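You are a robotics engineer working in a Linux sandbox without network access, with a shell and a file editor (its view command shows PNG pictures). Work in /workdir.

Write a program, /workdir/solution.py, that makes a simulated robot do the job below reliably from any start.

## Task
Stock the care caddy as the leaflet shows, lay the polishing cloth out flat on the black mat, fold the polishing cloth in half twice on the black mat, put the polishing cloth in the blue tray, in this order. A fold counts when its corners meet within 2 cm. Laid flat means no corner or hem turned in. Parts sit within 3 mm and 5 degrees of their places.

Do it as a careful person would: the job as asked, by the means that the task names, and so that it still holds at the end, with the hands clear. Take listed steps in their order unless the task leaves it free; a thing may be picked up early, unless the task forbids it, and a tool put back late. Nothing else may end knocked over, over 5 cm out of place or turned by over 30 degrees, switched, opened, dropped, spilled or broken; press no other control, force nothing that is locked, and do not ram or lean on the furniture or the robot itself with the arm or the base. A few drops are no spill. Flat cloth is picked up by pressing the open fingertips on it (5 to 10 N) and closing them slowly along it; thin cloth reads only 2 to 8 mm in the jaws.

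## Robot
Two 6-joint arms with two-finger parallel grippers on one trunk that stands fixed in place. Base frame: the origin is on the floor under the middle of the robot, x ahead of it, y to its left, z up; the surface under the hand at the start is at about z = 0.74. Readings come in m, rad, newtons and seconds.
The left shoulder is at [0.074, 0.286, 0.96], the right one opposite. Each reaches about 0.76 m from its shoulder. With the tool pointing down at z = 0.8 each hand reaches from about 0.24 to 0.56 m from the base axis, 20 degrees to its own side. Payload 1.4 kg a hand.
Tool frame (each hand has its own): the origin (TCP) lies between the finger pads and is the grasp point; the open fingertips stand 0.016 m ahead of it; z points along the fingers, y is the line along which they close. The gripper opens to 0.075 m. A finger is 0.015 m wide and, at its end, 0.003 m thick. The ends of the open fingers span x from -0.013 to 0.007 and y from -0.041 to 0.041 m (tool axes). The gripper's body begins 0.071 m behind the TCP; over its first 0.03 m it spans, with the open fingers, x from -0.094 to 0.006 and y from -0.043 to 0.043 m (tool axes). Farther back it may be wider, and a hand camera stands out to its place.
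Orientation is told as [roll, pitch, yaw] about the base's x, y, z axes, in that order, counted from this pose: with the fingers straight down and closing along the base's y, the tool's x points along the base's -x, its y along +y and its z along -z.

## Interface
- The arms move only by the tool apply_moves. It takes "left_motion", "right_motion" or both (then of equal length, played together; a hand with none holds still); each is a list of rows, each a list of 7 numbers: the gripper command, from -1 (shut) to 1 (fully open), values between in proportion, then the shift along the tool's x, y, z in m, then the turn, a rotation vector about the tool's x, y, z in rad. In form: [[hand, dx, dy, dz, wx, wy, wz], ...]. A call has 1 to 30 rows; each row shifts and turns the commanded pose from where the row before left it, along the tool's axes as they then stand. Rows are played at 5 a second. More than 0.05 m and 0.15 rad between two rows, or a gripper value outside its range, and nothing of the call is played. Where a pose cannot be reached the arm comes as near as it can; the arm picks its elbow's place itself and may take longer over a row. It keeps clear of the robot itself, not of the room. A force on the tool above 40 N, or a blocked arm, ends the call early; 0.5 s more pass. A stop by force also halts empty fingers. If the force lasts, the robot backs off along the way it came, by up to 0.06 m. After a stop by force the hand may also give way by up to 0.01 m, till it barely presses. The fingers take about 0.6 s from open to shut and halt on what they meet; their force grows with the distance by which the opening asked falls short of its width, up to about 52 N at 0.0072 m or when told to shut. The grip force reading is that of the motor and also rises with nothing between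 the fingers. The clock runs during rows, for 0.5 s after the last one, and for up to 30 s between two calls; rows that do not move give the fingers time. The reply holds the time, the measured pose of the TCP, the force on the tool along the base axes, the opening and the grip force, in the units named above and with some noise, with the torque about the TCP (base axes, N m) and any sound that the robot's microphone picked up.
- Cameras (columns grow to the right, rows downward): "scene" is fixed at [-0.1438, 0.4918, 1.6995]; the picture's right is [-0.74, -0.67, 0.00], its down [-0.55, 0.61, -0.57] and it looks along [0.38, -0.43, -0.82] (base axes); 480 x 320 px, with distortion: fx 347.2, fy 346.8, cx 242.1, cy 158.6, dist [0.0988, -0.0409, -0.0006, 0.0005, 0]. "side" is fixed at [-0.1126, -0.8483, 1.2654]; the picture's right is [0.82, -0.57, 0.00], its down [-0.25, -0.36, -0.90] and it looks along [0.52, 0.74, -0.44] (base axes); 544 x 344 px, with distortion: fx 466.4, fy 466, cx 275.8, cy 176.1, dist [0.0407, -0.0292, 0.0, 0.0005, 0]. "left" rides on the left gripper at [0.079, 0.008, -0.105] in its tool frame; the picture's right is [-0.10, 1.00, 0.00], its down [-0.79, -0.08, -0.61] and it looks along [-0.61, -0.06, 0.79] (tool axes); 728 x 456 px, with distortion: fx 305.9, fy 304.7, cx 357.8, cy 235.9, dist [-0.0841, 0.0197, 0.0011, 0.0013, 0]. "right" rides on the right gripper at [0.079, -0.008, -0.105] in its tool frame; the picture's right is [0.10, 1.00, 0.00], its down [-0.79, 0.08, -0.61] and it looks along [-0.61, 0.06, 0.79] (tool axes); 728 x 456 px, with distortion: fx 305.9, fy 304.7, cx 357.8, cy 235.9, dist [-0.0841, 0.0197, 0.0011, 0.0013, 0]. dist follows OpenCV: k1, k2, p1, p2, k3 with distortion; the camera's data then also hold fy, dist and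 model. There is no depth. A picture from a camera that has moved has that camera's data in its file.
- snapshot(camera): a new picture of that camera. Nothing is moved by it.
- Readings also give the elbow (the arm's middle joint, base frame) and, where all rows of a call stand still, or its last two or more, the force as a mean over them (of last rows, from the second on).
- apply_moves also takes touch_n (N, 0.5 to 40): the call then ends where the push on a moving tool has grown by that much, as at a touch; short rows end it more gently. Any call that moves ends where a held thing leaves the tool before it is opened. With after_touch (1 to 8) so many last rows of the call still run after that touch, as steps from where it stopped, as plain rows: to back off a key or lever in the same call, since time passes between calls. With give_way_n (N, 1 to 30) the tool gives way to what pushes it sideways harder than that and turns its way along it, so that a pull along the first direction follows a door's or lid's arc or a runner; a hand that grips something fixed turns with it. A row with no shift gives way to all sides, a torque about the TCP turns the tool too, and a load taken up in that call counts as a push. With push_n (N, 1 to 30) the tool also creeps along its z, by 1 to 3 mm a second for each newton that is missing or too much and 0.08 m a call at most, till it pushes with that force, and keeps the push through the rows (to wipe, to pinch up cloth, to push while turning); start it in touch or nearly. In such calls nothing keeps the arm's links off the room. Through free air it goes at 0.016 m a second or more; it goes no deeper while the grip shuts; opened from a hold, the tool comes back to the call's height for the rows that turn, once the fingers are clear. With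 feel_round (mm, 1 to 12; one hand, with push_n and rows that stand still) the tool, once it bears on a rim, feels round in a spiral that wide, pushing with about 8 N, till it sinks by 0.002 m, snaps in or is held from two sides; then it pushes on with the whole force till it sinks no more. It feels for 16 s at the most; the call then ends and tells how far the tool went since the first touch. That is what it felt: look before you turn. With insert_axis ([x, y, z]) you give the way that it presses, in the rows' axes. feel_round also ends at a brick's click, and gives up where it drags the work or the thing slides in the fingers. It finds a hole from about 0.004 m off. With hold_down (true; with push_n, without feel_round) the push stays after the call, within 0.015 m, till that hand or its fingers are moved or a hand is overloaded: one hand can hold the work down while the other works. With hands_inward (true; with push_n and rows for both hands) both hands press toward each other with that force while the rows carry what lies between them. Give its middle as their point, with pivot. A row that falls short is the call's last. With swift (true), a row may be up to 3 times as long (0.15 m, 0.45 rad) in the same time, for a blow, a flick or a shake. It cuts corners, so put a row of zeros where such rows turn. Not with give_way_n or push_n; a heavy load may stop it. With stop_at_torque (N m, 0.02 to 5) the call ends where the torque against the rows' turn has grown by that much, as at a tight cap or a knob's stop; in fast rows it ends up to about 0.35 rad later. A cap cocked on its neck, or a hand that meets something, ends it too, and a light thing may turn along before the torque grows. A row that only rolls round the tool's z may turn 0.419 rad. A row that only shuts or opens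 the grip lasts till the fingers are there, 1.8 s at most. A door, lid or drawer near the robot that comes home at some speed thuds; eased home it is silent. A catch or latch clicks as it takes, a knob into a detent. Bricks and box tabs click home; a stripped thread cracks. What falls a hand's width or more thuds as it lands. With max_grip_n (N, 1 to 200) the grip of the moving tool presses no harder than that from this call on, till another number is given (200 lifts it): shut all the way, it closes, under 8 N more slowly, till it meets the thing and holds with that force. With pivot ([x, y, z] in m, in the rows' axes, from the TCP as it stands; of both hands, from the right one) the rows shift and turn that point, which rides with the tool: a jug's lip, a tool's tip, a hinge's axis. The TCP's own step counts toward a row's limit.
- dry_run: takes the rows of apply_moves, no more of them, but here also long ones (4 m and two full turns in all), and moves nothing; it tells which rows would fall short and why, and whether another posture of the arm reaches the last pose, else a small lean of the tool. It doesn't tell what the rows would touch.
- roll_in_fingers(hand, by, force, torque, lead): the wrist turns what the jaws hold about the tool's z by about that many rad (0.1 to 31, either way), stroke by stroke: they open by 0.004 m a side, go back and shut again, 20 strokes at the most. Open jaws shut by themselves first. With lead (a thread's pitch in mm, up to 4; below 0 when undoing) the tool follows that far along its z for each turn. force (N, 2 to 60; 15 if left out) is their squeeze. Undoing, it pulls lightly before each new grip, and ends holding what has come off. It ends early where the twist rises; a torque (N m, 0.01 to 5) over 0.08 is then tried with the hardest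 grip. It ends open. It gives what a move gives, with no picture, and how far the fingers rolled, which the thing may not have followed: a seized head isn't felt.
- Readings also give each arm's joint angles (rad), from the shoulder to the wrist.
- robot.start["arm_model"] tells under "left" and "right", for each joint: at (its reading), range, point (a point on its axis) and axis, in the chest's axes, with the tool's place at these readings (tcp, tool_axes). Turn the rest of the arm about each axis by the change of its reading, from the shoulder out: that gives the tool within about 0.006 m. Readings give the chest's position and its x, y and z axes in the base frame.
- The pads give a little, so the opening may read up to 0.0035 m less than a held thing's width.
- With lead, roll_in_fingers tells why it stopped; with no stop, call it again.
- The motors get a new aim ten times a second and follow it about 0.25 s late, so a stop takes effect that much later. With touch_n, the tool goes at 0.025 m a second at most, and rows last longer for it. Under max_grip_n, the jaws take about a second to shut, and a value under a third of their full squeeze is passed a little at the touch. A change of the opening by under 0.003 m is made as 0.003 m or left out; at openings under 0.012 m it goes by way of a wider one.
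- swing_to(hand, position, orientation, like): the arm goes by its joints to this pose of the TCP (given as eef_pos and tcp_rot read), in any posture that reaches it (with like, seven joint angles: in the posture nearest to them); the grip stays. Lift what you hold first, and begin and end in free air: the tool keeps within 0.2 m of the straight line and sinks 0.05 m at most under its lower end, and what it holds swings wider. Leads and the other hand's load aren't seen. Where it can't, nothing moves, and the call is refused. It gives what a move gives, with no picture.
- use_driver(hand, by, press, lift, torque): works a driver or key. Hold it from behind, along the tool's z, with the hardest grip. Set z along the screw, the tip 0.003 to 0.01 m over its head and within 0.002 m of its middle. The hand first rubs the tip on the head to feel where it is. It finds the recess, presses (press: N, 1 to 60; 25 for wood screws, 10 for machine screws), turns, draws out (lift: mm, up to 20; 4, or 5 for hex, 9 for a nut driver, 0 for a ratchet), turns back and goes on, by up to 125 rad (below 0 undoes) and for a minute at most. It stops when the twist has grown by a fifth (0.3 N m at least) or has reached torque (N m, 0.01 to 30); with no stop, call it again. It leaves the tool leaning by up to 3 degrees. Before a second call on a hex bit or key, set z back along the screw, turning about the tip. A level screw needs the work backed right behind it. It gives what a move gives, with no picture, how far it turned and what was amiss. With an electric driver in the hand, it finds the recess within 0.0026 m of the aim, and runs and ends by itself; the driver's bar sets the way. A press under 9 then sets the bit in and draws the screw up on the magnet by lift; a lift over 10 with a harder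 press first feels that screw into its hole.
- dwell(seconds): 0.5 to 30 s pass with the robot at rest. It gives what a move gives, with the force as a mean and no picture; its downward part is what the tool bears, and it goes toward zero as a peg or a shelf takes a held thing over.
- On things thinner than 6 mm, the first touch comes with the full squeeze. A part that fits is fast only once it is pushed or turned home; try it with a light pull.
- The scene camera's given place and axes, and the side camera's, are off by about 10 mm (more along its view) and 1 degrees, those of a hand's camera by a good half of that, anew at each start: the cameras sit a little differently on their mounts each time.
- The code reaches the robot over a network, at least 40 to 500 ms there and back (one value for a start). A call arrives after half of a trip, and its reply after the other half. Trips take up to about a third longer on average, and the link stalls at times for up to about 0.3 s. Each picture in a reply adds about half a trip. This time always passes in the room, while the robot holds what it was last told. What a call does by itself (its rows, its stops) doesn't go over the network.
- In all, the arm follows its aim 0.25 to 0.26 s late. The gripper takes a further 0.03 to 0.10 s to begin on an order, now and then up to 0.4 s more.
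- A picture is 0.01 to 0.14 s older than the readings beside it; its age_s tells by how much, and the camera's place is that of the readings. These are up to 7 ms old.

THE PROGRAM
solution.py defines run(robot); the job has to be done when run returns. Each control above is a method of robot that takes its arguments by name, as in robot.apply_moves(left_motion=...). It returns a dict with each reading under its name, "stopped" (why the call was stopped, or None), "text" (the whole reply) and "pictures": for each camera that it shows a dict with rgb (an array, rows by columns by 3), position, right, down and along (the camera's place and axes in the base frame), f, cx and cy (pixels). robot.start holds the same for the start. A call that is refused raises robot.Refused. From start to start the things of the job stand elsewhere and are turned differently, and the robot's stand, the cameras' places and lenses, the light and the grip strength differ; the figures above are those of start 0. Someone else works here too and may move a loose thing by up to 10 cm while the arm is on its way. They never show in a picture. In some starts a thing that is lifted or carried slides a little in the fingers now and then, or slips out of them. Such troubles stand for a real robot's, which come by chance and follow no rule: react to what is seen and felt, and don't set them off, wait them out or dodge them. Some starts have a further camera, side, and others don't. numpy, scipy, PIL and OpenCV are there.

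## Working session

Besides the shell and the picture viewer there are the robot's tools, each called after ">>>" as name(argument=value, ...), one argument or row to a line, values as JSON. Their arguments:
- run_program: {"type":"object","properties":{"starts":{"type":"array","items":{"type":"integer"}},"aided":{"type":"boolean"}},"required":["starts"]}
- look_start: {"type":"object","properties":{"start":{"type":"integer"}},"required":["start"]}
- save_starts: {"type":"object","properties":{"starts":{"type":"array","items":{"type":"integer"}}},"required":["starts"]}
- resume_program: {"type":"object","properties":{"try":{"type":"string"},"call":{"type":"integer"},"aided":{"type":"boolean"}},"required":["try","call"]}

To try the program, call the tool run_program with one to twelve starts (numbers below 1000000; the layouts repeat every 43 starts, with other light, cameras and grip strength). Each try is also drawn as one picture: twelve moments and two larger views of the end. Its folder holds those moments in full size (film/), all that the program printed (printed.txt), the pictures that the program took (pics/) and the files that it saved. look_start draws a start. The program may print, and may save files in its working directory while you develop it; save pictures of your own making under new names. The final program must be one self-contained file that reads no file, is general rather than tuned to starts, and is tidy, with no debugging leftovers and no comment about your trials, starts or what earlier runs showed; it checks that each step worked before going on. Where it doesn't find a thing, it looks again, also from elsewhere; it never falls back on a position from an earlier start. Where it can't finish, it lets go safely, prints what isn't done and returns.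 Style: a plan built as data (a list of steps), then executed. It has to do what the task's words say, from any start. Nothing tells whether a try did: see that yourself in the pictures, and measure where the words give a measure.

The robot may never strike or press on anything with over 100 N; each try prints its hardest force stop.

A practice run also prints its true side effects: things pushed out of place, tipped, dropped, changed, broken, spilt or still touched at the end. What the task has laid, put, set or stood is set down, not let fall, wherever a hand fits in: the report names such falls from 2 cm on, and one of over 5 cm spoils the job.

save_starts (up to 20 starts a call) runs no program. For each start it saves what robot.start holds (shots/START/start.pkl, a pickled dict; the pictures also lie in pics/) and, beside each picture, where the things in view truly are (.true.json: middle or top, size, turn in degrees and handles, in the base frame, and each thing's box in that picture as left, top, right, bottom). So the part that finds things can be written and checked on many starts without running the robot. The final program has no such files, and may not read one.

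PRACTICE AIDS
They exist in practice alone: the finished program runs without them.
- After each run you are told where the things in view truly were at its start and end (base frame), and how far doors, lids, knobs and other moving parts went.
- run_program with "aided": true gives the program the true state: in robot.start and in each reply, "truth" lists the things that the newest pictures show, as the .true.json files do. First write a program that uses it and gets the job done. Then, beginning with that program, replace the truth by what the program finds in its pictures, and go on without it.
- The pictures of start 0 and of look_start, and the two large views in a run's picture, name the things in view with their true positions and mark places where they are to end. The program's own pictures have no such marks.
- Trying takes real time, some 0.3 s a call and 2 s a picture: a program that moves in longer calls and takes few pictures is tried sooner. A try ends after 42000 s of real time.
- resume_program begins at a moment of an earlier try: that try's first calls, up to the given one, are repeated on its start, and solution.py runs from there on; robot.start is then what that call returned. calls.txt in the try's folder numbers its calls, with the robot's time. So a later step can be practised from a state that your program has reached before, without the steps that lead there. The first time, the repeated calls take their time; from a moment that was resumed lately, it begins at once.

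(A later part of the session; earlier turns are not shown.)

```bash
    d = np.linalg.norm((corners() - g.tip)[:, :2], axis=1); return f"{np.argmin(d)}{'' if np.sort(d)[1] > 0.035 else '+'}" if d.min() < 0.022 else '-'
def state(h, t):
    k = corners(); D = np.linalg.norm(k[:, None, :2]-k[None, :, :2], axis=2); f = h.seen; more = ''
    if f.area > 0.07 or not t.startswith('S'):
        q = Quad(f); ids = [int(np.argmin(np.linalg.norm(k-p, axis=1))) for p in q.corners]
        more = f"sides {I(q.sides)} miss {I(q.missing)} fill {q.fill:.3f} yaw {math.degrees(q.yaw):.0f} off {I((q.middle-h.best_place())[:2])}"
        if t.startswith('S'): more += f" true {I([(k[i]-p)@w for i, p, w in zip(ids, q.corners, q.inwards)])} z {I(k[ids, 2]-0.744)}"
        else: more += ' MEET ' + str({f'{i}{j}': int(D[i, j]*1000) for i in range(4) for j in range(i) if D[i, j] < 0.12}).replace(' ', '').replace("'", '')
    say('STATE', t, f"open {TR()['lies_open']} area {f.area:.4f}", more); checkpoint(h.cell, things=h.cell.room.things, tray=h.cell.tray.place, caddy=h.cell.caddy.place)
def checkpoint(c, **more):
    os.makedirs('ck', exist_ok=True)
    st = {k: v for k, v in c.rig.robot.start.items() if k != 'pictures'}
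    if not os.path.exists('ck/start.pkl'): pickle.dump(dict(st, pictures={s: c.rig.robot.start['pictures'][s] for s in SIDES}), open('ck/start.pkl', 'wb'))
    more['things'] = {n: (type(t).__name__, t.__dict__) for n, t in more['things'].items()}
    pickle.dump(dict(hands={s: {k: v for k, v in h.__dict__.items() if k != 'arm'} for s, h in c.hands.items()}, errors={s: a.errors for s, a in c.arms.items()},
                     mat=c.mat.place, truth=dict(_STATE['truth']), calls=_STATE['calls'], **more), open(f"ck/{_STATE['calls']}.pkl", 'wb'))
def resume(robot):
    """dev/resume.txt: RUN CALL [words]"""
    words = open('/workdir/dev/resume.txt').read().split(); d = pickle.load(open(f'/workdir/runs/{words[0]}/ck/{words[1]}.pkl', 'rb'))
    robot.start = pickle.load(open(f'/workdir/runs/{words[0]}/ck/start.pkl', 'rb')); c = Cell(robot)
    for s in SIDES: c.hands[s].__dict__.update(d['hands'][s]); c.arms[s].errors = d['errors'][s]
    c.mat, c.tray, c.caddy = Mat(d['mat']), Tray(d['tray']), Caddy(d['caddy']); _STATE['truth'] = d['truth']; _STATE['calls'] = d['calls']
    for n, (k, x) in d['things'].items(): t = globals()[k].__new__(globals()[k]); t.__dict__.update(x); c.room.things[n] = t
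    return c, d, words[2:]
def short_trace(): return ' | '.join(l.strip()[-70:] for l in traceback.format_exc().splitlines() if ('File' in l and 'solution' in l) or 'Error' in l)[-500:]
def attempt(h, f, t):
    tag('do ' + t)
    try: f()
    except Hindered as e: say('HINDERED', t, e); h.put_down(); ok = False
    else: ok = True
    tag('over ' + t); h.find(); state(h, t); return ok
def parts_by_truth(c):
    for p in PARTS:
        if TR(p.name): c.room.things[p.name] = p.post(standing(at_height(TR(p.name)['centre'], TR(p.name)['foot_top_z'][0])))
def cloth_job(h, rounds=12, first=0):
    if first <= 0:
        for n in range(rounds):
            if h.is_flat(): say('FLAT', n); break
            attempt(h, h.spread, f'S{n}')
        if h.seen.area < 0.075: return
    if first <= 1 and not attempt(h, h.fold_once, 'F1'): return
    if first <= 2 and not attempt(h, h.fold_again, 'F2'): return
    if first <= 3: q = Quad(h.seen); attempt(h, lambda: h.square_up(q.corners[0], q.inwards[0]), 'Q')
    tag('do put'); h.put_away(); tag('over tray'); v = h.find_tray(); h.seen = h.look_round(at_height(h.cell.tray.place, MAT_Z), [v]); state(h, 'T')
    say('in tray', I(np.abs(apply(inverse(level_frame(h.cell.tray.place)), h.seen.outline)[:, :2]).max(0)), TR()['top_z'])
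E
cat > dev/x_run.py <<'E'
def run(robot):
    robot = Spy(robot); c = Cell(robot); tag('survey')
    try:
        c.survey(); say('mat', c.mat.place); parts_by_truth(c); h = Folding(c); tag('over S'); h.find(); state(h, 'S'); cloth_job(h)
    except Exception: say('ERROR', short_trace())
E
dev/mk.sh dev/hooks.py dev/x_c.py dev/x_run.py && sed -i "s/if S._STATE.get('tag')=='over'/if str(S._STATE.get('tag')).startswith('over')/" dev/fake.py && time ./py dev/fake.py 8 2500
```

```text
2559 solution.py
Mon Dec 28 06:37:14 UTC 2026
[14 t13.2 r5] mat [ 0.449 -0.069  0.021]
[17 t15.8 r5] STATE S open 0.18 area 0.0611 
[18 t15.8 r6]   act hang 0.75 ['2', '3', 0.24]
[46 t49.6 r7] STATE S0 open 0.18 area 0.0611 
[47 t49.6 r8]   act hang 0.85 ['2', '3', 0.24]
[75 t83.4 r9] STATE S1 open 0.18 area 0.0611 
[76 t83.4 r10]   act hang 0.82 ['2', '3', 0.24]
[104 t117.2 r11] STATE S2 open 0.18 area 0.0611 
[105 t117.2 r12]   act hang 0.88 ['2', '3', 0.24]
[133 t150.8 r13] STATE S3 open 0.18 area 0.0611 
[134 t150.8 r14]   act hang 0.83 ['2', '3', 0.24]
[162 t184.4 r15] STATE S4 open 0.18 area 0.0611 
[163 t184.4 r16]   act hang 0.87 ['2', '3', 0.24]
[191 t218.2 r17] STATE S5 open 0.18 area 0.0611 
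[191 t218.2 r19]   no plan hang 0.73
[192 t218.2 r20]   act hang 0.68 ['1', '0', 0.24]
[220 t254.8 r21] STATE S6 open 0.18 area 0.0611 
[221 t254.8 r22]   act hang 0.88 ['2', '3', 0.24]
[249 t288.6 r23] STATE S7 open 0.18 area 0.0611 
[250 t288.6 r24]   act hang 0.79 ['2', '3', 0.24]
[278 t322.4 r25] STATE S8 open 0.18 area 0.0611 
[279 t322.4 r26]   act hang 0.73 ['1', '0', 0.24]
[307 t359.0 r27] STATE S9 open 0.18 area 0.0611 
[308 t359.0 r28]   act hang 0.61 ['2', '3', 0.24]
[336 t392.8 r29] STATE S10 open 0.18 area 0.0611 
[337 t392.8 r30]   act hang 0.79 ['1', '0', 0.24]
[365 t429.4 r31] STATE S11 open 0.18 area 0.0611 

real	0m32.390s
user	0m31.415s
sys	0m0.594s
```

```bash
cd /workdir && ls && wc -l src/*.py && cat dev/mk.sh && cat dev/hooks.py && cat dev/x_c.py dev/x_run.py
```

```text
__pycache__
bak_src_052
bak_src_054
dev
pics
py
runs
shots
solution.py
src
src_old
start0
view
   167 src/a_base.py
   190 src/b_motion.py
   202 src/c_view.py
   213 src/d_landmarks.py
   106 src/e_calibration.py
    87 src/e_room.py
   236 src/f_cell.py
   121 src/g_cloth_sight.py
   206 src/h_cloth_hands.py
   153 src/i_part_sight.py
   420 src/j_stocking.py
   243 src/k_spreading.py
   123 src/l_folding.py
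  2467 total
#!/bin/bash
cd /workdir; cat src/*.py "$@" > solution.py; python3 -m py_compile solution.py && wc -l solution.py; date

# ---------------- development hooks ----------------
import pickle, time, os, sys, traceback
np.set_printoptions(precision=3, suppress=True, linewidth=200)
_LOG = open('log.txt', 'w')
_STATE = dict(calls=0, truth={}, t0=time.time(), shots=0, t=0)
def say(*a):
    print(f"[{_STATE['calls']} t{_STATE['t']} r{time.time()-_STATE['t0']:.0f}]", *a, file=_LOG, flush=True)
def TR(name='polishing cloth'):
    return _STATE['truth'].get(name)
class Spy:
    def __init__(self, robot):
        self._r = robot; self.start = robot.start; self.Refused = robot.Refused
        _STATE['truth'].update({t['name']: t for t in robot.start.get('truth', [])})
    def __getattr__(self, name):
        f = getattr(self._r, name)
        def call(**kw):
            r = f(**kw); _STATE['calls'] += 1; _STATE['t'] = r.get('t', _STATE['t'])
            _STATE['truth'].update({t['name']: t for t in r.get('truth', [])})
            odd = {k: v for k, v in r.items() if k not in ('text', 'truth', 'pictures', 't', 'taken') and not k.startswith(('left_', 'right_', 'chest')) and 'joints allow' not in k and v is not None}
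            if odd and name != 'dry_run': say('   note', name, {k: v for k, v in kw.items() if 'motion' not in k}, str(odd)[:330])
            return r
        return call
    def __getstate__(self): return dict(start=self.start)
    def __setstate__(self, d): self.__dict__.update(d); self._r = None
_look = Cell.look
def _spy_look(self, side, *a, **k):
    v = _look(self, side, *a, **k); _STATE['shots'] += 1
    os.makedirs('views', exist_ok=True)
    v.name = f"{_STATE['calls']:03d}_{side}"
    d = {k: x for k, x in v.__dict__.items() if k not in ('images', 'hidden', 'rgb')}
    d['png'] = cv2.imencode('.png', v.rgb)[1]; d['hid'] = np.packbits(v.hidden); d['truth'] = dict(_STATE['truth']); d['tag'] = _STATE.get('tag')
    d['tools'] = {s: self.pose(s) for s in SIDES}; d['widths'] = {s: self.hands[s].width for s in SIDES}; d['mat'] = None if self.mat is None else self.mat.place
    pickle.dump(d, open(f'views/{v.name}.pkl', 'wb'))
    return v
Cell.look = _spy_look
def tag(t): _STATE['tag'] = t

I = lambda v: str((np.array(v)*1000).round().astype(int).tolist()).replace(' ', '')
def corners(): return np.array(TR()['own_corners'])
def label(g):
    if not isinstance(g, Grasp): return g
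    d = np.linalg.norm((corners() - g.tip)[:, :2], axis=1); return f"{np.argmin(d)}{'' if np.sort(d)[1] > 0.035 else '+'}" if d.min() < 0.022 else '-'
def state(h, t):
    k = corners(); D = np.linalg.norm(k[:, None, :2]-k[None, :, :2], axis=2); f = h.seen; more = ''
    if f.area > 0.07 or not t.startswith('S'):
        q = Quad(f); ids = [int(np.argmin(np.linalg.norm(k-p, axis=1))) for p in q.corners]
        more = f"sides {I(q.sides)} miss {I(q.missing)} fill {q.fill:.3f} yaw {math.degrees(q.yaw):.0f} off {I((q.middle-h.best_place())[:2])}"
        if t.startswith('S'): more += f" true {I([(k[i]-p)@w for i, p, w in zip(ids, q.corners, q.inwards)])} z {I(k[ids, 2]-0.744)}"
        else: more += ' MEET ' + str({f'{i}{j}': int(D[i, j]*1000) for i in range(4) for j in range(i) if D[i, j] < 0.12}).replace(' ', '').replace("'", '')
    say('STATE', t, f"open {TR()['lies_open']} area {f.area:.4f}", more); checkpoint(h.cell, things=h.cell.room.things, tray=h.cell.tray.place, caddy=h.cell.caddy.place)
def checkpoint(c, **more):
    os.makedirs('ck', exist_ok=True)
    st = {k: v for k, v in c.rig.robot.start.items() if k != 'pictures'}
    if not os.path.exists('ck/start.pkl'): pickle.dump(dict(st, pictures={s: c.rig.robot.start['pictures'][s] for s in SIDES}), open('ck/start.pkl', 'wb'))
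    more['things'] = {n: (type(t).__name__, t.__dict__) for n, t in more['things'].items()}
    pickle.dump(dict(hands={s: {k: v for k, v in h.__dict__.items() if k != 'arm'} for s, h in c.hands.items()}, errors={s: a.errors for s, a in c.arms.items()},
                     mat=c.mat.place, truth=dict(_STATE['truth']), calls=_STATE['calls'], **more), open(f"ck/{_STATE['calls']}.pkl", 'wb'))
def resume(robot):
    """dev/resume.txt: RUN CALL [words]"""
    words = open('/workdir/dev/resume.txt').read().split(); d = pickle.load(open(f'/workdir/runs/{words[0]}/ck/{words[1]}.pkl', 'rb'))
    robot.start = pickle.load(open(f'/workdir/runs/{words[0]}/ck/start.pkl', 'rb')); c = Cell(robot)
    for s in SIDES: c.hands[s].__dict__.update(d['hands'][s]); c.arms[s].errors = d['errors'][s]
    c.mat, c.tray, c.caddy = Mat(d['mat']), Tray(d['tray']), Caddy(d['caddy']); _STATE['truth'] = d['truth']; _STATE['calls'] = d['calls']
    for n, (k, x) in d['things'].items(): t = globals()[k].__new__(globals()[k]); t.__dict__.update(x); c.room.things[n] = t
    return c, d, words[2:]
def short_trace(): return ' | '.join(l.strip()[-70:] for l in traceback.format_exc().splitlines() if ('File' in l and 'solution' in l) or 'Error' in l)[-500:]
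def attempt(h, f, t):
    tag('do ' + t)
    try: f()
    except Hindered as e: say('HINDERED', t, e); h.put_down(); ok = False
    else: ok = True
    tag('over ' + t); h.find(); state(h, t); return ok
def parts_by_truth(c):
    for p in PARTS:
        if TR(p.name): c.room.things[p.name] = p.post(standing(at_height(TR(p.name)['centre'], TR(p.name)['foot_top_z'][0])))
def cloth_job(h, rounds=12, first=0):
    if first <= 0:
        for n in range(rounds):
            if h.is_flat(): say('FLAT', n); break
            attempt(h, h.spread, f'S{n}')
        if h.seen.area < 0.075: return
    if first <= 1 and not attempt(h, h.fold_once, 'F1'): return
    if first <= 2 and not attempt(h, h.fold_again, 'F2'): return
    if first <= 3: q = Quad(h.seen); attempt(h, lambda: h.square_up(q.corners[0], q.inwards[0]), 'Q')
    tag('do put'); h.put_away(); tag('over tray'); v = h.find_tray(); h.seen = h.look_round(at_height(h.cell.tray.place, MAT_Z), [v]); state(h, 'T')
    say('in tray', I(np.abs(apply(inverse(level_frame(h.cell.tray.place)), h.seen.outline)[:, :2]).max(0)), TR()['top_z'])
def run(robot):
    robot = Spy(robot); c = Cell(robot); tag('survey')
    try:
        c.survey(); say('mat', c.mat.place); parts_by_truth(c); h = Folding(c); tag('over S'); h.find(); state(h, 'S'); cloth_job(h)
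    except Exception: say('ERROR', short_trace())
```

```bash
cd /workdir && cat src/a_base.py src/b_motion.py
```

```text
import contextlib
import itertools
import math
import re

import cv2
import numpy as np
from scipy import ndimage, signal
from scipy.spatial.transform import Rotation

SIDES = ("left", "right")
TABLE_Z = 0.740
MAT_Z = 0.744
OPEN_WIDTH = 0.075
FINGERTIPS = np.array([0.002, 0.0, 0.016])
FINGERS_DOWN = np.diag([-1.0, 1.0, -1.0])
UP = np.array([0.0, 0.0, 1.0])


def other_side(side):
    return SIDES[1 - SIDES.index(side)]


def rot(vector):
    vector = np.array(vector, float)
    return Rotation.from_rotvec(vector.reshape(-1, 3)).as_matrix().reshape(vector.shape + (3,))


def rotvec(matrix):
    return Rotation.from_matrix(matrix).as_rotvec()


def unit(v):
    v = np.asarray(v, float)
    return v / max(np.linalg.norm(v), 1e-12)


def wrap(angle, period=2 * math.pi):
    return (angle + period / 2) % period - period / 2


def heading(vector):
    vector = np.asarray(vector, float)
    return np.arctan2(vector[..., 1], vector[..., 0])


def level(angle):
    return np.stack([np.cos(angle), np.sin(angle), np.zeros_like(angle)], -1)


def at_height(point, z):
    return np.array([point[0], point[1], z], float)


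def apart(a, b):
    """Level distance between two points."""
    return math.hypot(a[0] - b[0], a[1] - b[1])


def frame(axes, origin):
    pose = np.zeros(np.broadcast_shapes(np.shape(axes)[:-2], np.shape(origin)[:-1]) + (4, 4))
    pose[..., :3, :3], pose[..., :3, 3], pose[..., 3, 3] = axes, origin, 1.0
    return pose


def standing(point):
    return frame(np.eye(3), point)


def inverse(pose):
    return frame(pose[:3, :3].T, -pose[:3, :3].T @ pose[:3, 3])


def apply(pose, points):
    """Points given in a pose's own axes, in the axes that the pose (or each of several) is given in."""
    points = np.asarray(points, float)
    origin = pose[..., :3, 3] if points.ndim == 1 or pose.ndim == 2 else pose[..., None, :3, 3]
    return points @ np.swapaxes(pose[..., :3, :3], -1, -2) + origin


def nudge(six):
    return frame(rot(six[3:]), six[:3])


def shifted(pose, by):
    return frame(pose[..., :3, :3], pose[..., :3, 3] + by)


def raised(pose, by):
    return shifted(pose, by * UP)


def tool_axes(yaw, lean=0.0):
    """Fingers down, turned by yaw, their tips leaning ahead by lean."""
    return rot(np.multiply.outer(yaw, UP)) @ rot(np.multiply.outer(lean, [0, -1, 0])) @ FINGERS_DOWN


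def tips_of(pose):
    return apply(pose, FINGERTIPS)


def with_tips_at(point, axes):
    return frame(axes, point - axes @ FINGERTIPS)


def blend(a, b, share):
    turn = rot(np.multiply.outer(share, rotvec(a[:3, :3].T @ b[:3, :3])))
    return frame(a[:3, :3] @ turn, a[:3, 3] + np.multiply.outer(share, b[:3, 3] - a[:3, 3]))


class Kinematics:
    """One arm's joints (yaw, three pitches, yaw, roll), from the robot's own description of it."""

    JOINTS = [0, 1, 3, 4, 5, 6]

    def __init__(self, start, side):
        model = start["arm_model"][side]
        chest = np.array(start["chest position"], float)
        self.range = np.array(model["range"])[self.JOINTS]
        self.range[2, 0] = 0.5
        self.points = np.array(model["point"])[self.JOINTS] + chest
        self.axes = np.array([unit(a) for a in np.array(model["axis"])[self.JOINTS]])
        self.tool = frame(Rotation.from_matrix(np.array(model["tool_axes"]).T).as_matrix(), model["tcp"] + chest)
        self.first = self.tool
        self.tool, self.points, self.axes = self.chain(-np.array(model["at"])[self.JOINTS])
        self.base = self.points[0]
        self.wrist = apply(inverse(self.tool), [self.points[3, 0], self.base[1], self.points[4, 2]])

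    def chain(self, q):
        """Tool pose, and each joint's point and axis, at joint angles q."""
        turns = rot(self.axes * np.asarray(q)[..., None])
        turn, shift, points, axes = np.broadcast_to(np.eye(3), turns[..., 0, :, :].shape), 0.0, [], []
        for i in range(6):
            points.append(turn @ self.points[i] + shift)
            axes.append(turn @ self.axes[i])
            turn = turn @ turns[..., i, :, :]
            shift = points[i] - turn @ self.points[i]
        return frame(turn, shift) @ self.tool, np.stack(points, -2), np.stack(axes, -2)

    def forward(self, q):
        return self.chain(q)[0]

    def solve(self, pose, least_elbow=-math.inf):
        """Joint angles that give this pose (or each of several), whatever their ranges."""
        shoulder, elbow, pitch, turn = (self.points[1:5] - self.base)[:, [0, 2]]
        wrist = apply(pose, self.wrist) - self.base
        yaw, sign = heading(wrist), self.axes[4, 0]
        rest = rot(np.multiply.outer(-yaw, UP)) @ pose[..., :3, :3] @ self.tool[:3, :3].T
        tilt = np.arctan2(sign * rest[..., 0, 1], sign * rest[..., 2, 1])
        roll = np.arctan2(sign * rest[..., 1, 0], -sign * rest[..., 1, 2])
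        upper, fore, link = elbow[1] - shoulder[1], np.linalg.norm(pitch - elbow), turn[1] - pitch[1]
        out = np.hypot(wrist[..., 0], wrist[..., 1]) - shoulder[0] - link * np.sin(tilt)
        up = wrist[..., 2] - shoulder[1] - link * np.cos(tilt)
        fold = np.arccos(np.clip((out ** 2 + up ** 2 - upper ** 2 - fore ** 2) / (2 * upper * fore), -1, 1))
        fold = np.maximum(fold, least_elbow + math.atan2(*(pitch - elbow)))
        first = np.arctan2(out, up) - np.arctan2(fore * np.sin(fold), upper + fore * np.cos(fold))
        second = fold - math.atan2(*(pitch - elbow))
        return np.stack([yaw * self.axes[0, 2], first, second, wrap(tilt - first - second),
                         np.arccos(np.clip(rest[..., 1, 1], -1, 1)), roll], -1)

    def allows(self, q, margin=0.0):
        return np.all((q > self.range[:, 0] + margin) & (q < self.range[:, 1] - margin), axis=-1)

    def nearest(self, pose):
        """The pose itself, or the one at which the joints come to their ends."""
        low, high = self.range.T + [[0.012], [-0.012]]
        return pose if self.allows(self.solve(pose), 0.012) else self.forward(np.clip(self.solve(pose, low[2]), low, high))


class Trouble(Exception):
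    """A step that cannot be finished."""


class Hindered(Trouble):
    """A move that the arms could not make."""


class Hand:
    """What one hand was last told, and what it last read."""

    FRICTION = np.array([0.0035, 0.010, 0.011, 0.007, 0.005, 0.006])

    def __init__(self, start, side):
        self.side = side
        self.sign = 1.0 if side == "left" else -1.0
        self.arm = Kinematics(start, side)
        self.read(start)
        self.goal = self.arm.first.copy()
        self.aim = self.arm.first.copy()
        self.lead = np.zeros(6)
        self.grip = 1.0

    def read(self, reply):
        name = self.side
        self.q = np.array(reply[name + "_joint angles"], float)[Kinematics.JOINTS]
        axes = Rotation.from_euler("xyz", reply[name + "_tcp_rot"]).as_matrix() @ FINGERS_DOWN
        self.pose = frame(axes, reply[name + "_eef_pos"])
        self.width = reply[name + "_gripper_width"]
        self.force = np.array(reply.get(name + "_mean force", reply[name + "_ft_force"]), float)

    def allow_for(self, error):
        """Takes it that the hand stands this far off its goal, so that the next move makes up for it."""
        self.goal, self.aim = shifted(self.goal, error), shifted(self.aim, error)

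    def commands(self, path):
        """For each (pose, grip): the pose to command, led by as much as the joints trail, and that lead."""
        q, lead, result = self.arm.solve(self.goal), self.lead, []
        for pose, _ in path:
            new = self.arm.solve(pose)
            lead = np.clip(lead + 12 * (new - q), -self.FRICTION, self.FRICTION)
            q = new
            result.append((self.arm.forward(q + lead) @ inverse(self.arm.forward(q)) @ pose, lead))
        return result


def grip_for(width):
    return float(np.clip(2 * width / OPEN_WIDTH - 1, -1, 1))


def gap(a, b):
    """Distance and angle between two poses."""
    return np.linalg.norm(a[:3, 3] - b[:3, 3]), np.linalg.norm(rotvec(a[:3, :3].T @ b[:3, :3]))


class Rig:
    """Turns poses in the robot's readings into rows, and keeps track of the commanded poses."""

    def __init__(self, robot):
        self.robot = robot
        self.hands = {side: Hand(robot.start, side) for side in SIDES}
        self.reply = robot.start
        self.rows_played = 0

    def take(self, reply):
        self.reply = reply
        for hand in self.hands.values():
            hand.read(reply)
        return reply

    def play(self, paths, **options):
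        """Plays lists of (pose, grip), one row each. Returns why it stopped early, or None."""
        count = max(len(path) for path in paths.values())
        for first in range(0, count, 30):
            motions, parts = {}, {}
            for side, path in paths.items():
                hand = self.hands[side]
                part = [(hand.arm.nearest(pose), grip) for pose, grip in (path + path[-1:] * count)[first:min(first + 30, count)]]
                parts[side] = [(*row, *command) for row, command in zip(part, hand.commands(part))]
                rows, last = [], hand.aim
                for _, grip, aim, _ in parts[side]:
                    step = inverse(last) @ aim
                    six = np.r_[step[:3, 3], rotvec(step[:3, :3])]
                    six /= max(1.0, np.linalg.norm(six[:3]) / 0.049, np.linalg.norm(six[3:]) / 0.148)
                    rows.append([float(v) for v in (grip, *six)])
                    last = last @ nudge(six)
                parts[side][-1] = (*parts[side][-1][:2], last, parts[side][-1][3])
                motions[side + "_motion"] = rows
            reply = self.take(self.robot.apply_moves(**motions, **options))
            astray = [self.follow(self.hands[side], part, reply["stopped"], options) for side, part in parts.items()]
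            if reply["stopped"] or any(astray):
                row = re.search(r"row (\d+)", reply["stopped"] or "")
                self.rows_played = first + (int(row[1]) - 1 if row else 0)
                return reply["stopped"] or "a hand fell short of its path"
        return None

    def follow(self, hand, part, stopped, options):
        """Works out where a call left the commanded pose; true if the hand did not keep to its path."""
        before = (hand.goal, hand.grip, hand.aim, hand.lead)
        hand.goal, hand.grip, hand.aim, hand.lead = part[-1]
        distance, angle = gap(hand.goal, hand.pose)
        short = any(key.startswith(hand.side) and "out of reach" in key for key in self.reply)
        astray = short or angle > 0.1 or (distance > 0.03 and "push_n" not in options)
        if stopped or astray:
            stops = [(blend(a[0], b[0], s), b[1], blend(a[2], b[2], s), b[3])
                     for a, b in zip([before] + part, part) for s in np.linspace(0, 1, 11)]
            hand.goal, hand.grip, hand.aim, hand.lead = min(stops, key=lambda s: np.dot(gap(s[0], hand.pose), (1, 0.1)))
            distance, angle = gap(hand.goal, hand.pose)
            if short or distance > 0.02 or angle > 0.06:
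                hand.goal, hand.aim = hand.pose.copy(), hand.pose.copy()
        if "push_n" in options:
            off = hand.pose[:3, 3] - hand.goal[:3, 3]
            along = hand.goal[:3, 2]
            off = off if "feel_round" in options else along * (along @ off)
            hand.goal, hand.aim = shifted(hand.goal, off), shifted(hand.aim, off + 0.002 * along)
        return astray and not stopped

    def route(self, goals, grips=None, speed=0.2, by_joints=False):
        """Rows that take the hands together through their lists of poses, and the leg that each row is on."""
        paths, legs = {side: [] for side in goals}, []
        last = {side: self.hands[side].goal for side in goals}
        for leg in range(max(len(goal) for goal in goals.values())):
            ends = {side: goal[min(leg, len(goal) - 1)] for side, goal in goals.items()}
            curves = {side: self.curve(self.hands[side], last[side], end, by_joints) for side, end in ends.items()}
            rows = 1
            for curve in curves.values():
                poses = [curve(s) for s in np.linspace(0, 1, 7)]
                distance, angle = 6 * np.max([gap(a, b) for a, b in zip(poses, poses[1:])], axis=0)
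                rows = max(rows, math.ceil(distance / min(0.035, speed / 5) - 1e-6), math.ceil(angle / 0.11))
            for side, curve in curves.items():
                grip = (grips or {}).get(side, self.hands[side].grip)
                paths[side] += [(curve((i + 1) / rows), grip) for i in range(rows)]
            legs += [leg] * rows
            last = ends
        return paths, legs

    @staticmethod
    def curve(hand, a, b, by_joints):
        """The way from pose a to b: straight where the arm can do that, else by its joints."""
        qa, qb = hand.arm.solve(a), hand.arm.solve(b)
        if by_joints or not hand.arm.allows(hand.arm.solve(blend(a, b, 0.5))):
            return lambda s: hand.arm.forward(qa + s * (qb - qa))
        return lambda s: blend(a, b, s)

    def go(self, goals, grips=None, speed=0.2, rest=0, by_joints=False, persist=False, **options):
        """Moves through the poses; with persist, on to the end even if something slips from a hand."""
        goals = {side: goal if isinstance(goal, list) else [goal] for side, goal in goals.items()}
        paths, legs = self.route(goals, grips, speed, by_joints)
        stopped = self.play({side: path + path[-1:] * rest for side, path in paths.items()}, **options)
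        if persist and stopped and "left the tool" in stopped:
            leg = legs[min(self.rows_played, len(legs) - 1)]
            return self.go({side: goal[min(leg, len(goal) - 1):] for side, goal in goals.items()},
                           grips, speed, rest, by_joints, persist, **options)
        if not stopped and not options:
            for side in goals:
                hand = self.hands[side]
                if hand.pose[2, 3] > MAT_Z + 0.1:
                    hand.aim = shifted(hand.aim, 0.3 * (hand.pose[:3, 3] - hand.goal[:3, 3]))
        return stopped

    def trim(self, sides, within=0.0015, tries=3):
        """Works the hands onto their goals against the joints' friction."""
        for _ in range(tries):
            paths = {}
            for side in sides:
                hand = self.hands[side]
                if np.linalg.norm(hand.goal[:3, 3] - hand.pose[:3, 3]) > within:
                    paths[side] = [(hand.goal, hand.grip)]
                    hand.allow_for(hand.pose[:3, 3] - hand.goal[:3, 3])
            if not paths or self.play(paths):
                return

    def foresee(self, paths):
        """Whether the robot finds every (pose, grip) of these lists in reach, once it has got to the first."""
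        motions, count = {}, max(len(path) for path in paths.values())
        for side, path in paths.items():
            path = (path + path[-1:] * count)[:count]
            steps = [inverse(a) @ b for a, (b, _) in zip([self.hands[side].aim] + [pose for pose, _ in path], path)]
            motions[side + "_motion"] = [[float(v) for v in (grip, *step[:3, 3], *rotvec(step[:3, :3]))]
                                         for step, (_, grip) in zip(steps, path)]
        try:
            text = self.robot.dry_run(**motions)["text"]
        except self.robot.Refused:
            return False
        return all(rows.strip() == "1" for rows in re.findall(r"fall short: row ([\d, ]+)", text))

    def picture(self, camera):
        return self.robot.snapshot(camera=camera)["pictures"][camera]
```

```bash
cd /workdir && cat src/c_view.py src/e_room.py
```

```text
class View:
    """A picture with its lens, and the camera's pose (right, down, along) in the base frame."""

    def __init__(self, picture):
        self.rgb = np.ascontiguousarray(picture["rgb"], np.uint8)
        self.height, self.width = self.rgb.shape[:2]
        self.focal = np.array([picture["f"], picture.get("fy", picture["f"])], float)
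        self.centre = np.array([picture["cx"], picture["cy"]], float)
        self.dist = np.array(picture.get("dist", np.zeros(5)), float)
        axes = np.column_stack([picture["right"], picture["down"], picture["along"]])
        self.told = frame(Rotation.from_matrix(axes).as_matrix(), picture["position"])
        self.pose = self.told.copy()
        self.hidden = np.zeros((self.height, self.width), bool)
        self.images = {}

    def cached(self, convert):
        if convert not in self.images:
            self.images[convert] = convert(self.rgb)
        return self.images[convert]

    def lens(self, local):
        """Pixels of points given in the camera's own axes; nan where they are far out of sight."""
        depth = np.maximum(local[..., 2], 1e-6)
        x, y = local[..., 0] / depth, local[..., 1] / depth
        r2 = x * x + y * y
        k1, k2, p1, p2, k3 = self.dist
        gain = np.where(r2 < 4.0, 1 + r2 * (k1 + r2 * (k2 + r2 * k3)), np.nan)
        u = x * gain + 2 * p1 * x * y + p2 * (r2 + 2 * x * x)
        v = y * gain + p1 * (r2 + 2 * y * y) + 2 * p2 * x * y
        return np.stack([u, v], -1) * self.focal + self.centre

    def project(self, points, pose=None):
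        return self.lens(apply(inverse(self.pose if pose is None else pose), points))

    def local_rays(self, pixels):
        matrix = np.array([[self.focal[0], 0, self.centre[0]], [0, self.focal[1], self.centre[1]], [0, 0, 1]])
        pixels = np.asarray(pixels, float)
        flat = cv2.undistortPointsIter(pixels.reshape(-1, 1, 2), matrix, self.dist, None, None,
                                       (cv2.TERM_CRITERIA_COUNT, 20, 0)).reshape(pixels.shape)
        return np.concatenate([flat, np.ones_like(flat[..., :1])], -1)

    def rays(self, pixels):
        return self.local_rays(pixels) @ self.pose[:3, :3].T

    def on_plane(self, pixels, z):
        rays, eye = self.rays(pixels), self.pose[:3, 3]
        return eye + rays * ((z - eye[2]) / np.minimum(rays[..., 2:], -1e-6))

    def hide_balls(self, middles, radii):
        mask = np.zeros(self.hidden.shape, np.uint8)
        local = apply(inverse(self.pose), middles)
        for point, pixel, radius in zip(local, self.lens(local), radii):
            if np.isfinite(pixel).all():
                size = self.focal[0] * radius * np.linalg.norm(point) / point[2] ** 2
                cv2.circle(mask, (round(pixel[0]), round(pixel[1])), round(size) + 3, 1, -1)
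        self.hidden = self.hidden | (mask > 0)

    def hide_ledge(self, x, z):
        """Hides what lies behind a level ledge that ends at this x."""
        pixels = np.stack(np.meshgrid(np.arange(4, self.width, 8), np.arange(4, self.height, 8)), -1)
        ledge = (self.on_plane(pixels, z)[..., 0] < x) & (self.rays(pixels)[..., 2] < 0)
        self.hidden = self.hidden | (cv2.resize(ledge.astype(np.float32), (self.width, self.height)) > 0.1)

    def covered_by(self, points, grow=0):
        """Mask of the pixels that a convex solid with these corners covers."""
        mask = np.zeros(self.hidden.shape, np.uint8)
        pixels = self.project(points)
        pixels = pixels[np.isfinite(pixels).all(axis=1)]
        if len(pixels) > 2:
            hull = cv2.convexHull(np.round(pixels).astype(np.int32))
            cv2.polylines(cv2.fillConvexPoly(mask, hull, 1), [hull], True, 1, 2 * grow + 1)
        return mask > 0

    def inside(self, pixels, margin=0):
        u, v = pixels[..., 0], pixels[..., 1]
        return (u >= margin) & (v >= margin) & (u <= self.width - 1 - margin) & (v <= self.height - 1 - margin)


def sample(image, pixels):
    """The image's values at these pixels (rows by columns by 2); zero outside."""
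    pixels = np.nan_to_num(pixels, nan=-9.0).astype(np.float32)
    return cv2.remap(image, pixels[..., 0], pixels[..., 1], cv2.INTER_LINEAR, borderValue=0)


def log_colours(rgb, blur=0.8):
    return np.log(cv2.GaussianBlur(rgb.astype(np.float32), (0, 0), blur) + 8.0)


def greenness(rgb, blur=0.8):
    logs = log_colours(rgb, blur)
    return logs[..., 1] - 0.5 * (logs[..., 0] + logs[..., 2])


def along_line(a, b, count):
    return np.asarray(a, float) + np.outer((np.arange(count) + 0.5) / count, np.subtract(b, a))


def picture_normals(project, points, tangents, outward):
    """Pixels of outline points, and unit normals there that point the way of outward."""
    pixels = project(points)
    ahead = project(points + 1e-4 * tangents) - pixels
    normals = ahead[:, ::-1] * [1, -1] / np.maximum(np.linalg.norm(ahead, axis=1, keepdims=True), 1e-12)
    flip = np.sum(normals * (project(points + 1e-4 * outward) - pixels), axis=1) < 0
    return pixels, np.where(flip[:, None], -normals, normals)


def profiles(image, pixels, normals, reach):
    """Values along each normal, from -reach to reach pixels, smoothed along the outline."""
    line = pixels[:, None] + np.arange(-reach, reach + 1)[None, :, None] * normals[:, None]
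    beside = (normals[:, ::-1] * [1, -1])[:, None]
    return sum(sample(image, line + k * beside) for k in (-1.5, 0, 1.5)) / 3


def peaks(score):
    """Offset from the middle column of each row's highest value, to a fraction, and that value."""
    rows = np.arange(len(score))
    best = np.argmax(score[:, 1:-1], axis=1) + 1
    before, top, after = score[rows, best - 1], score[rows, best], score[rows, best + 1]
    fraction = 0.5 * (after - before) / np.maximum(2 * top - before - after, 1e-9)
    real = (top >= before) & (top >= after)
    return best + np.clip(fraction, -0.5, 0.5) - (score.shape[1] - 1) / 2, np.where(real, top, 0.0)


def fit(residuals, guess, spread, scale=1.0, rounds=6):
    """Least squares that shrugs off outliers; the unknowns are held near zero by their spread."""
    x, spread = np.array(guess, float), np.asarray(spread, float)
    for _ in range(rounds):
        now = np.nan_to_num(residuals(x), nan=99.0)
        columns = [np.nan_to_num(residuals(x + 1e-6 * e), nan=99.0) - now for e in np.eye(len(x))]
        jacobian = np.array(columns).T * 1e6 * spread
        step = np.zeros(len(x))
        for _ in range(5):
            weighted = jacobian.T / (scale ** 2 + (now + jacobian @ step) ** 2)
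            step = -np.linalg.solve(weighted @ jacobian + np.eye(len(x)), weighted @ now + x / spread)
        x += step * spread
        if np.abs(step).max() < 1e-3:
            break
    return x


# A finger's corners as (tool x, distance outward from its inner face, tool z).
FINGER_TIP = np.array([[0.007, 0.0, 0.016], [0.007, 0.002, 0.016], [0.007, 0.0065, -0.011],
                       [-0.004, 0.0, 0.017], [-0.004, 0.002, 0.017], [-0.025, 0.0, -0.011], [-0.025, 0.0065, -0.011]])
FINGER_ROOT = np.array([[0.007, 0.0, -0.011], [0.007, 0.0065, -0.011], [-0.025, 0.0, -0.011], [-0.025, 0.0065, -0.011],
                        [0.007, 0.023, -0.047], [0.008, 0.023, -0.07], [0.008, 0.0, -0.07],
                        [-0.068, 0.0, -0.07], [-0.068, 0.023, -0.07]])
GRIPPER_BODY = np.array([[x, y, z] for x in (0.008, -0.094) for y in (-0.043, 0.043) for z in (-0.062, -0.11)])


def finger_points(shape, width, sign):
    return shape * [1, sign, 1] + [0, sign * width / 2, 0]


def gripper_mask(view, mount, width, grow=4):
    """Pixels in which a hand's camera sees its own gripper."""
    mask = np.zeros((view.height, view.width), np.uint8)
    solids = [finger_points(shape, width, sign) for shape in (FINGER_TIP, FINGER_ROOT) for sign in (-1, 1)]
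    for solid in solids + [GRIPPER_BODY]:
        local = apply(inverse(mount), solid)
        pixels = np.nan_to_num(view.lens(local), nan=2000.0)
        cv2.fillConvexPoly(mask, cv2.convexHull(np.round(pixels).astype(np.int32)), 1)
    return cv2.dilate(mask, cv2.getStructuringElement(cv2.MORPH_ELLIPSE, (2 * grow + 1,) * 2)) > 0


def finger_outline():
    """Points on the outline of the open fingers, with tangents and outward directions (tool axes)."""
    lines = [([0.007, 0.002, 0.016], [0.007, 0.0065, -0.011], [0, 1, 0], 12),
             ([0.007, 0.0065, -0.011], [0.007, 0.02, -0.04], [0, 1, 0], 8),
             ([0.007, 0.0, 0.016], [0.007, 0.002, 0.016], [0, 0, 1], 6),
             ([0.007, 0.0, 0.016], [-0.004, 0.0, 0.017], [0, -1, 0], 6),
             ([-0.004, 0.0, 0.017], [-0.03, 0.0, -0.0205], [0, -1, 0], 12)]
    points, tangents, outward = [], [], []
    for sign in (-1, 1):
        for a, b, out, count in lines:
            a, b = finger_points(np.array([a, b]), OPEN_WIDTH, sign)
            points.append(along_line(a, b, count))
            tangents += [unit(b - a)] * count
            outward += [np.multiply(out, [1, sign, 1])] * count
    return np.vstack(points), np.array(tangents), np.array(outward, float)


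def find_mount(views, told):
    """The camera's true pose on its hand, from the dark outline of the open fingers in its pictures."""
    view = views[0]
    light = np.max([log_colours(v.rgb).max(axis=2) for v in views], axis=0)
    points, tangents, outward = finger_outline()
    _, normals = picture_normals(lambda p: view.project(p, told), points, tangents, outward)
    across, deep = np.arange(-0.018, 0.0181, 0.0012), np.arange(-0.036, 0.0361, 0.003)
    shifts = np.stack(np.meshgrid(across, across, deep), -1).reshape(-1, 3)
    pixels = view.lens(apply(inverse(told), points)[None] - shifts[:, None])
    soft = cv2.GaussianBlur(light, (0, 0), 1.2)
    contrast = np.clip(sample(soft, pixels + 3 * normals) - sample(soft, pixels - 2 * normals), -0.5, 0.5)
    six = np.r_[shifts[np.argmax(contrast.sum(axis=1))], 0, 0, 0]
    for reach in (5, 3):
        pixels, normals = picture_normals(lambda p: view.project(p, told @ nudge(six)), points, tangents, outward)
        offset, strength = peaks(np.gradient(profiles(np.exp(light / 2), pixels, normals, reach), axis=1))
        seen, keep = pixels + offset[:, None] * normals, strength > 0.2
        six = fit(lambda x: np.sum((view.project(points, told @ nudge(x)) - seen) * normals, axis=1)[keep],
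                  six, [0.03] * 3 + [0.004] * 3, scale=0.7)
    return told @ nudge(six)


# Balls (x, y, z, radius; tool axes) that cover a finger from its inner face outward, and the rest of the hand.
FINGER_BALLS = np.array([[x, y, z, radius] for xs, y, z, radius in [
    ((0.004, -0.002), 0.0, 0.013, 0.003), ((0.003, -0.005, -0.012), 0.001, 0.0, 0.004),
    ((0.002, -0.010, -0.022), 0.003, -0.013, 0.005), ((-0.001, -0.017, -0.033), 0.008, -0.03, 0.008),
    ((-0.004, -0.026, -0.046), 0.012, -0.052, 0.012)] for x in xs])
HAND_BALLS = np.array([[x, y, -0.083, 0.021] for x in (-0.012, -0.044, -0.076) for y in (-0.03, 0.0, 0.03)] + [
    [-0.044, 0.0, -0.11, 0.042], [-0.044, 0.0, -0.166, 0.045], [-0.044, 0.0, -0.216, 0.05],
    [0.03, 0.0, -0.135, 0.022], [0.085, 0.0, -0.115, 0.026]])
FINGER_BALL_COUNT = 2 * len(FINGER_BALLS)
ARMS_MARGIN = 0.025
TRUNK_X, TRUNK_Z = 0.163, 0.86


def arm_balls(arm, q, width):
    """Middles and radii of balls that cover a hand and its forearm, at one set of joint angles or several."""
    fingers = [FINGER_BALLS * [1, sign, 1, 1] + [0, sign * width / 2, 0, 0] for sign in (-1, 1)]
    balls = np.vstack(fingers + [HAND_BALLS])
    tool, points, _ = arm.chain(q)
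    elbow, wrist = points[..., 2:3, :], points[..., 3:4, :]
    forearm = elbow + np.linspace(0, 1, 5)[:, None] * (wrist - elbow)
    return np.concatenate([apply(tool, balls[:, :3]), forearm], -2), np.r_[balls[:, 3], 0.06, 0.042, 0.042, 0.042, 0.04]


def between(first, second):
    """The least room between the balls of two arms, for each of their postures."""
    distances = np.linalg.norm(first[0][..., :, None, :] - second[0][..., None, :, :], axis=-1)
    return np.min(distances - first[1][:, None] - second[1], axis=(-2, -1)) - ARMS_MARGIN


def beyond(offsets):
    """Distance from a solid, given how far a point lies outside each of its faces."""
    return np.linalg.norm(np.maximum(offsets, 0), axis=-1) + np.minimum(offsets.max(axis=-1), 0)


class Block:
    def __init__(self, pose, half):
        self.pose, self.half = pose, np.array(half, float)

    def distance(self, points):
        return beyond(np.abs(apply(inverse(self.pose), points)) - self.half)

    def corners(self):
        return apply(self.pose, self.half * [[x, y, z] for x in (-1, 1) for y in (-1, 1) for z in (-1, 1)])


class Rim(Block):
    """The four walls of a tray."""

    def distance(self, points):
        inner = np.abs(apply(inverse(self.pose), points))[..., :2] - self.half[:2] + 0.008
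        return np.maximum(super().distance(points), -inner.max(axis=-1))


class Post:
    """A cylinder that stands on this pose."""

    def __init__(self, pose, radius, height):
        self.pose, self.radius, self.height = pose, radius, height

    def distance(self, points):
        x, y, z = np.moveaxis(apply(inverse(self.pose), points), -1, 0)
        return beyond(np.stack([np.hypot(x, y) - self.radius, np.abs(z - self.height / 2) - self.height / 2], -1))

    def corners(self):
        return apply(self.pose, np.vstack([z * UP + self.radius * circle(10) for z in (0.0, self.height)]))


class Room:
    """What the arms must keep clear of; slack is how far they may come into the margin round the robot's own body."""

    BODY = {"robot": Block(standing([TRUNK_X - 0.2, 0.0, TRUNK_Z - 0.2]), (0.208, 0.43, 0.208)),
            "left shoulder": Post(standing([0.06, 0.3, 0.72]), 0.06, 0.3), "right shoulder": Post(standing([0.06, -0.3, 0.72]), 0.06, 0.3)}

    def __init__(self):
        self.things, self.slack = dict(self.BODY), 0.0

    def distance(self, points, skip=()):
        return np.min([thing.distance(points) + self.slack * (name in self.BODY)
                       for name, thing in self.things.items() if name not in skip], axis=0)

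    def clearance(self, balls, skip=()):
        middles, radii = balls
        height = middles[..., 2] - MAT_Z
        height[..., :FINGER_BALL_COUNT] += 0.025
        return np.min(np.minimum(height, self.distance(middles, skip)) - radii, axis=-1)
```

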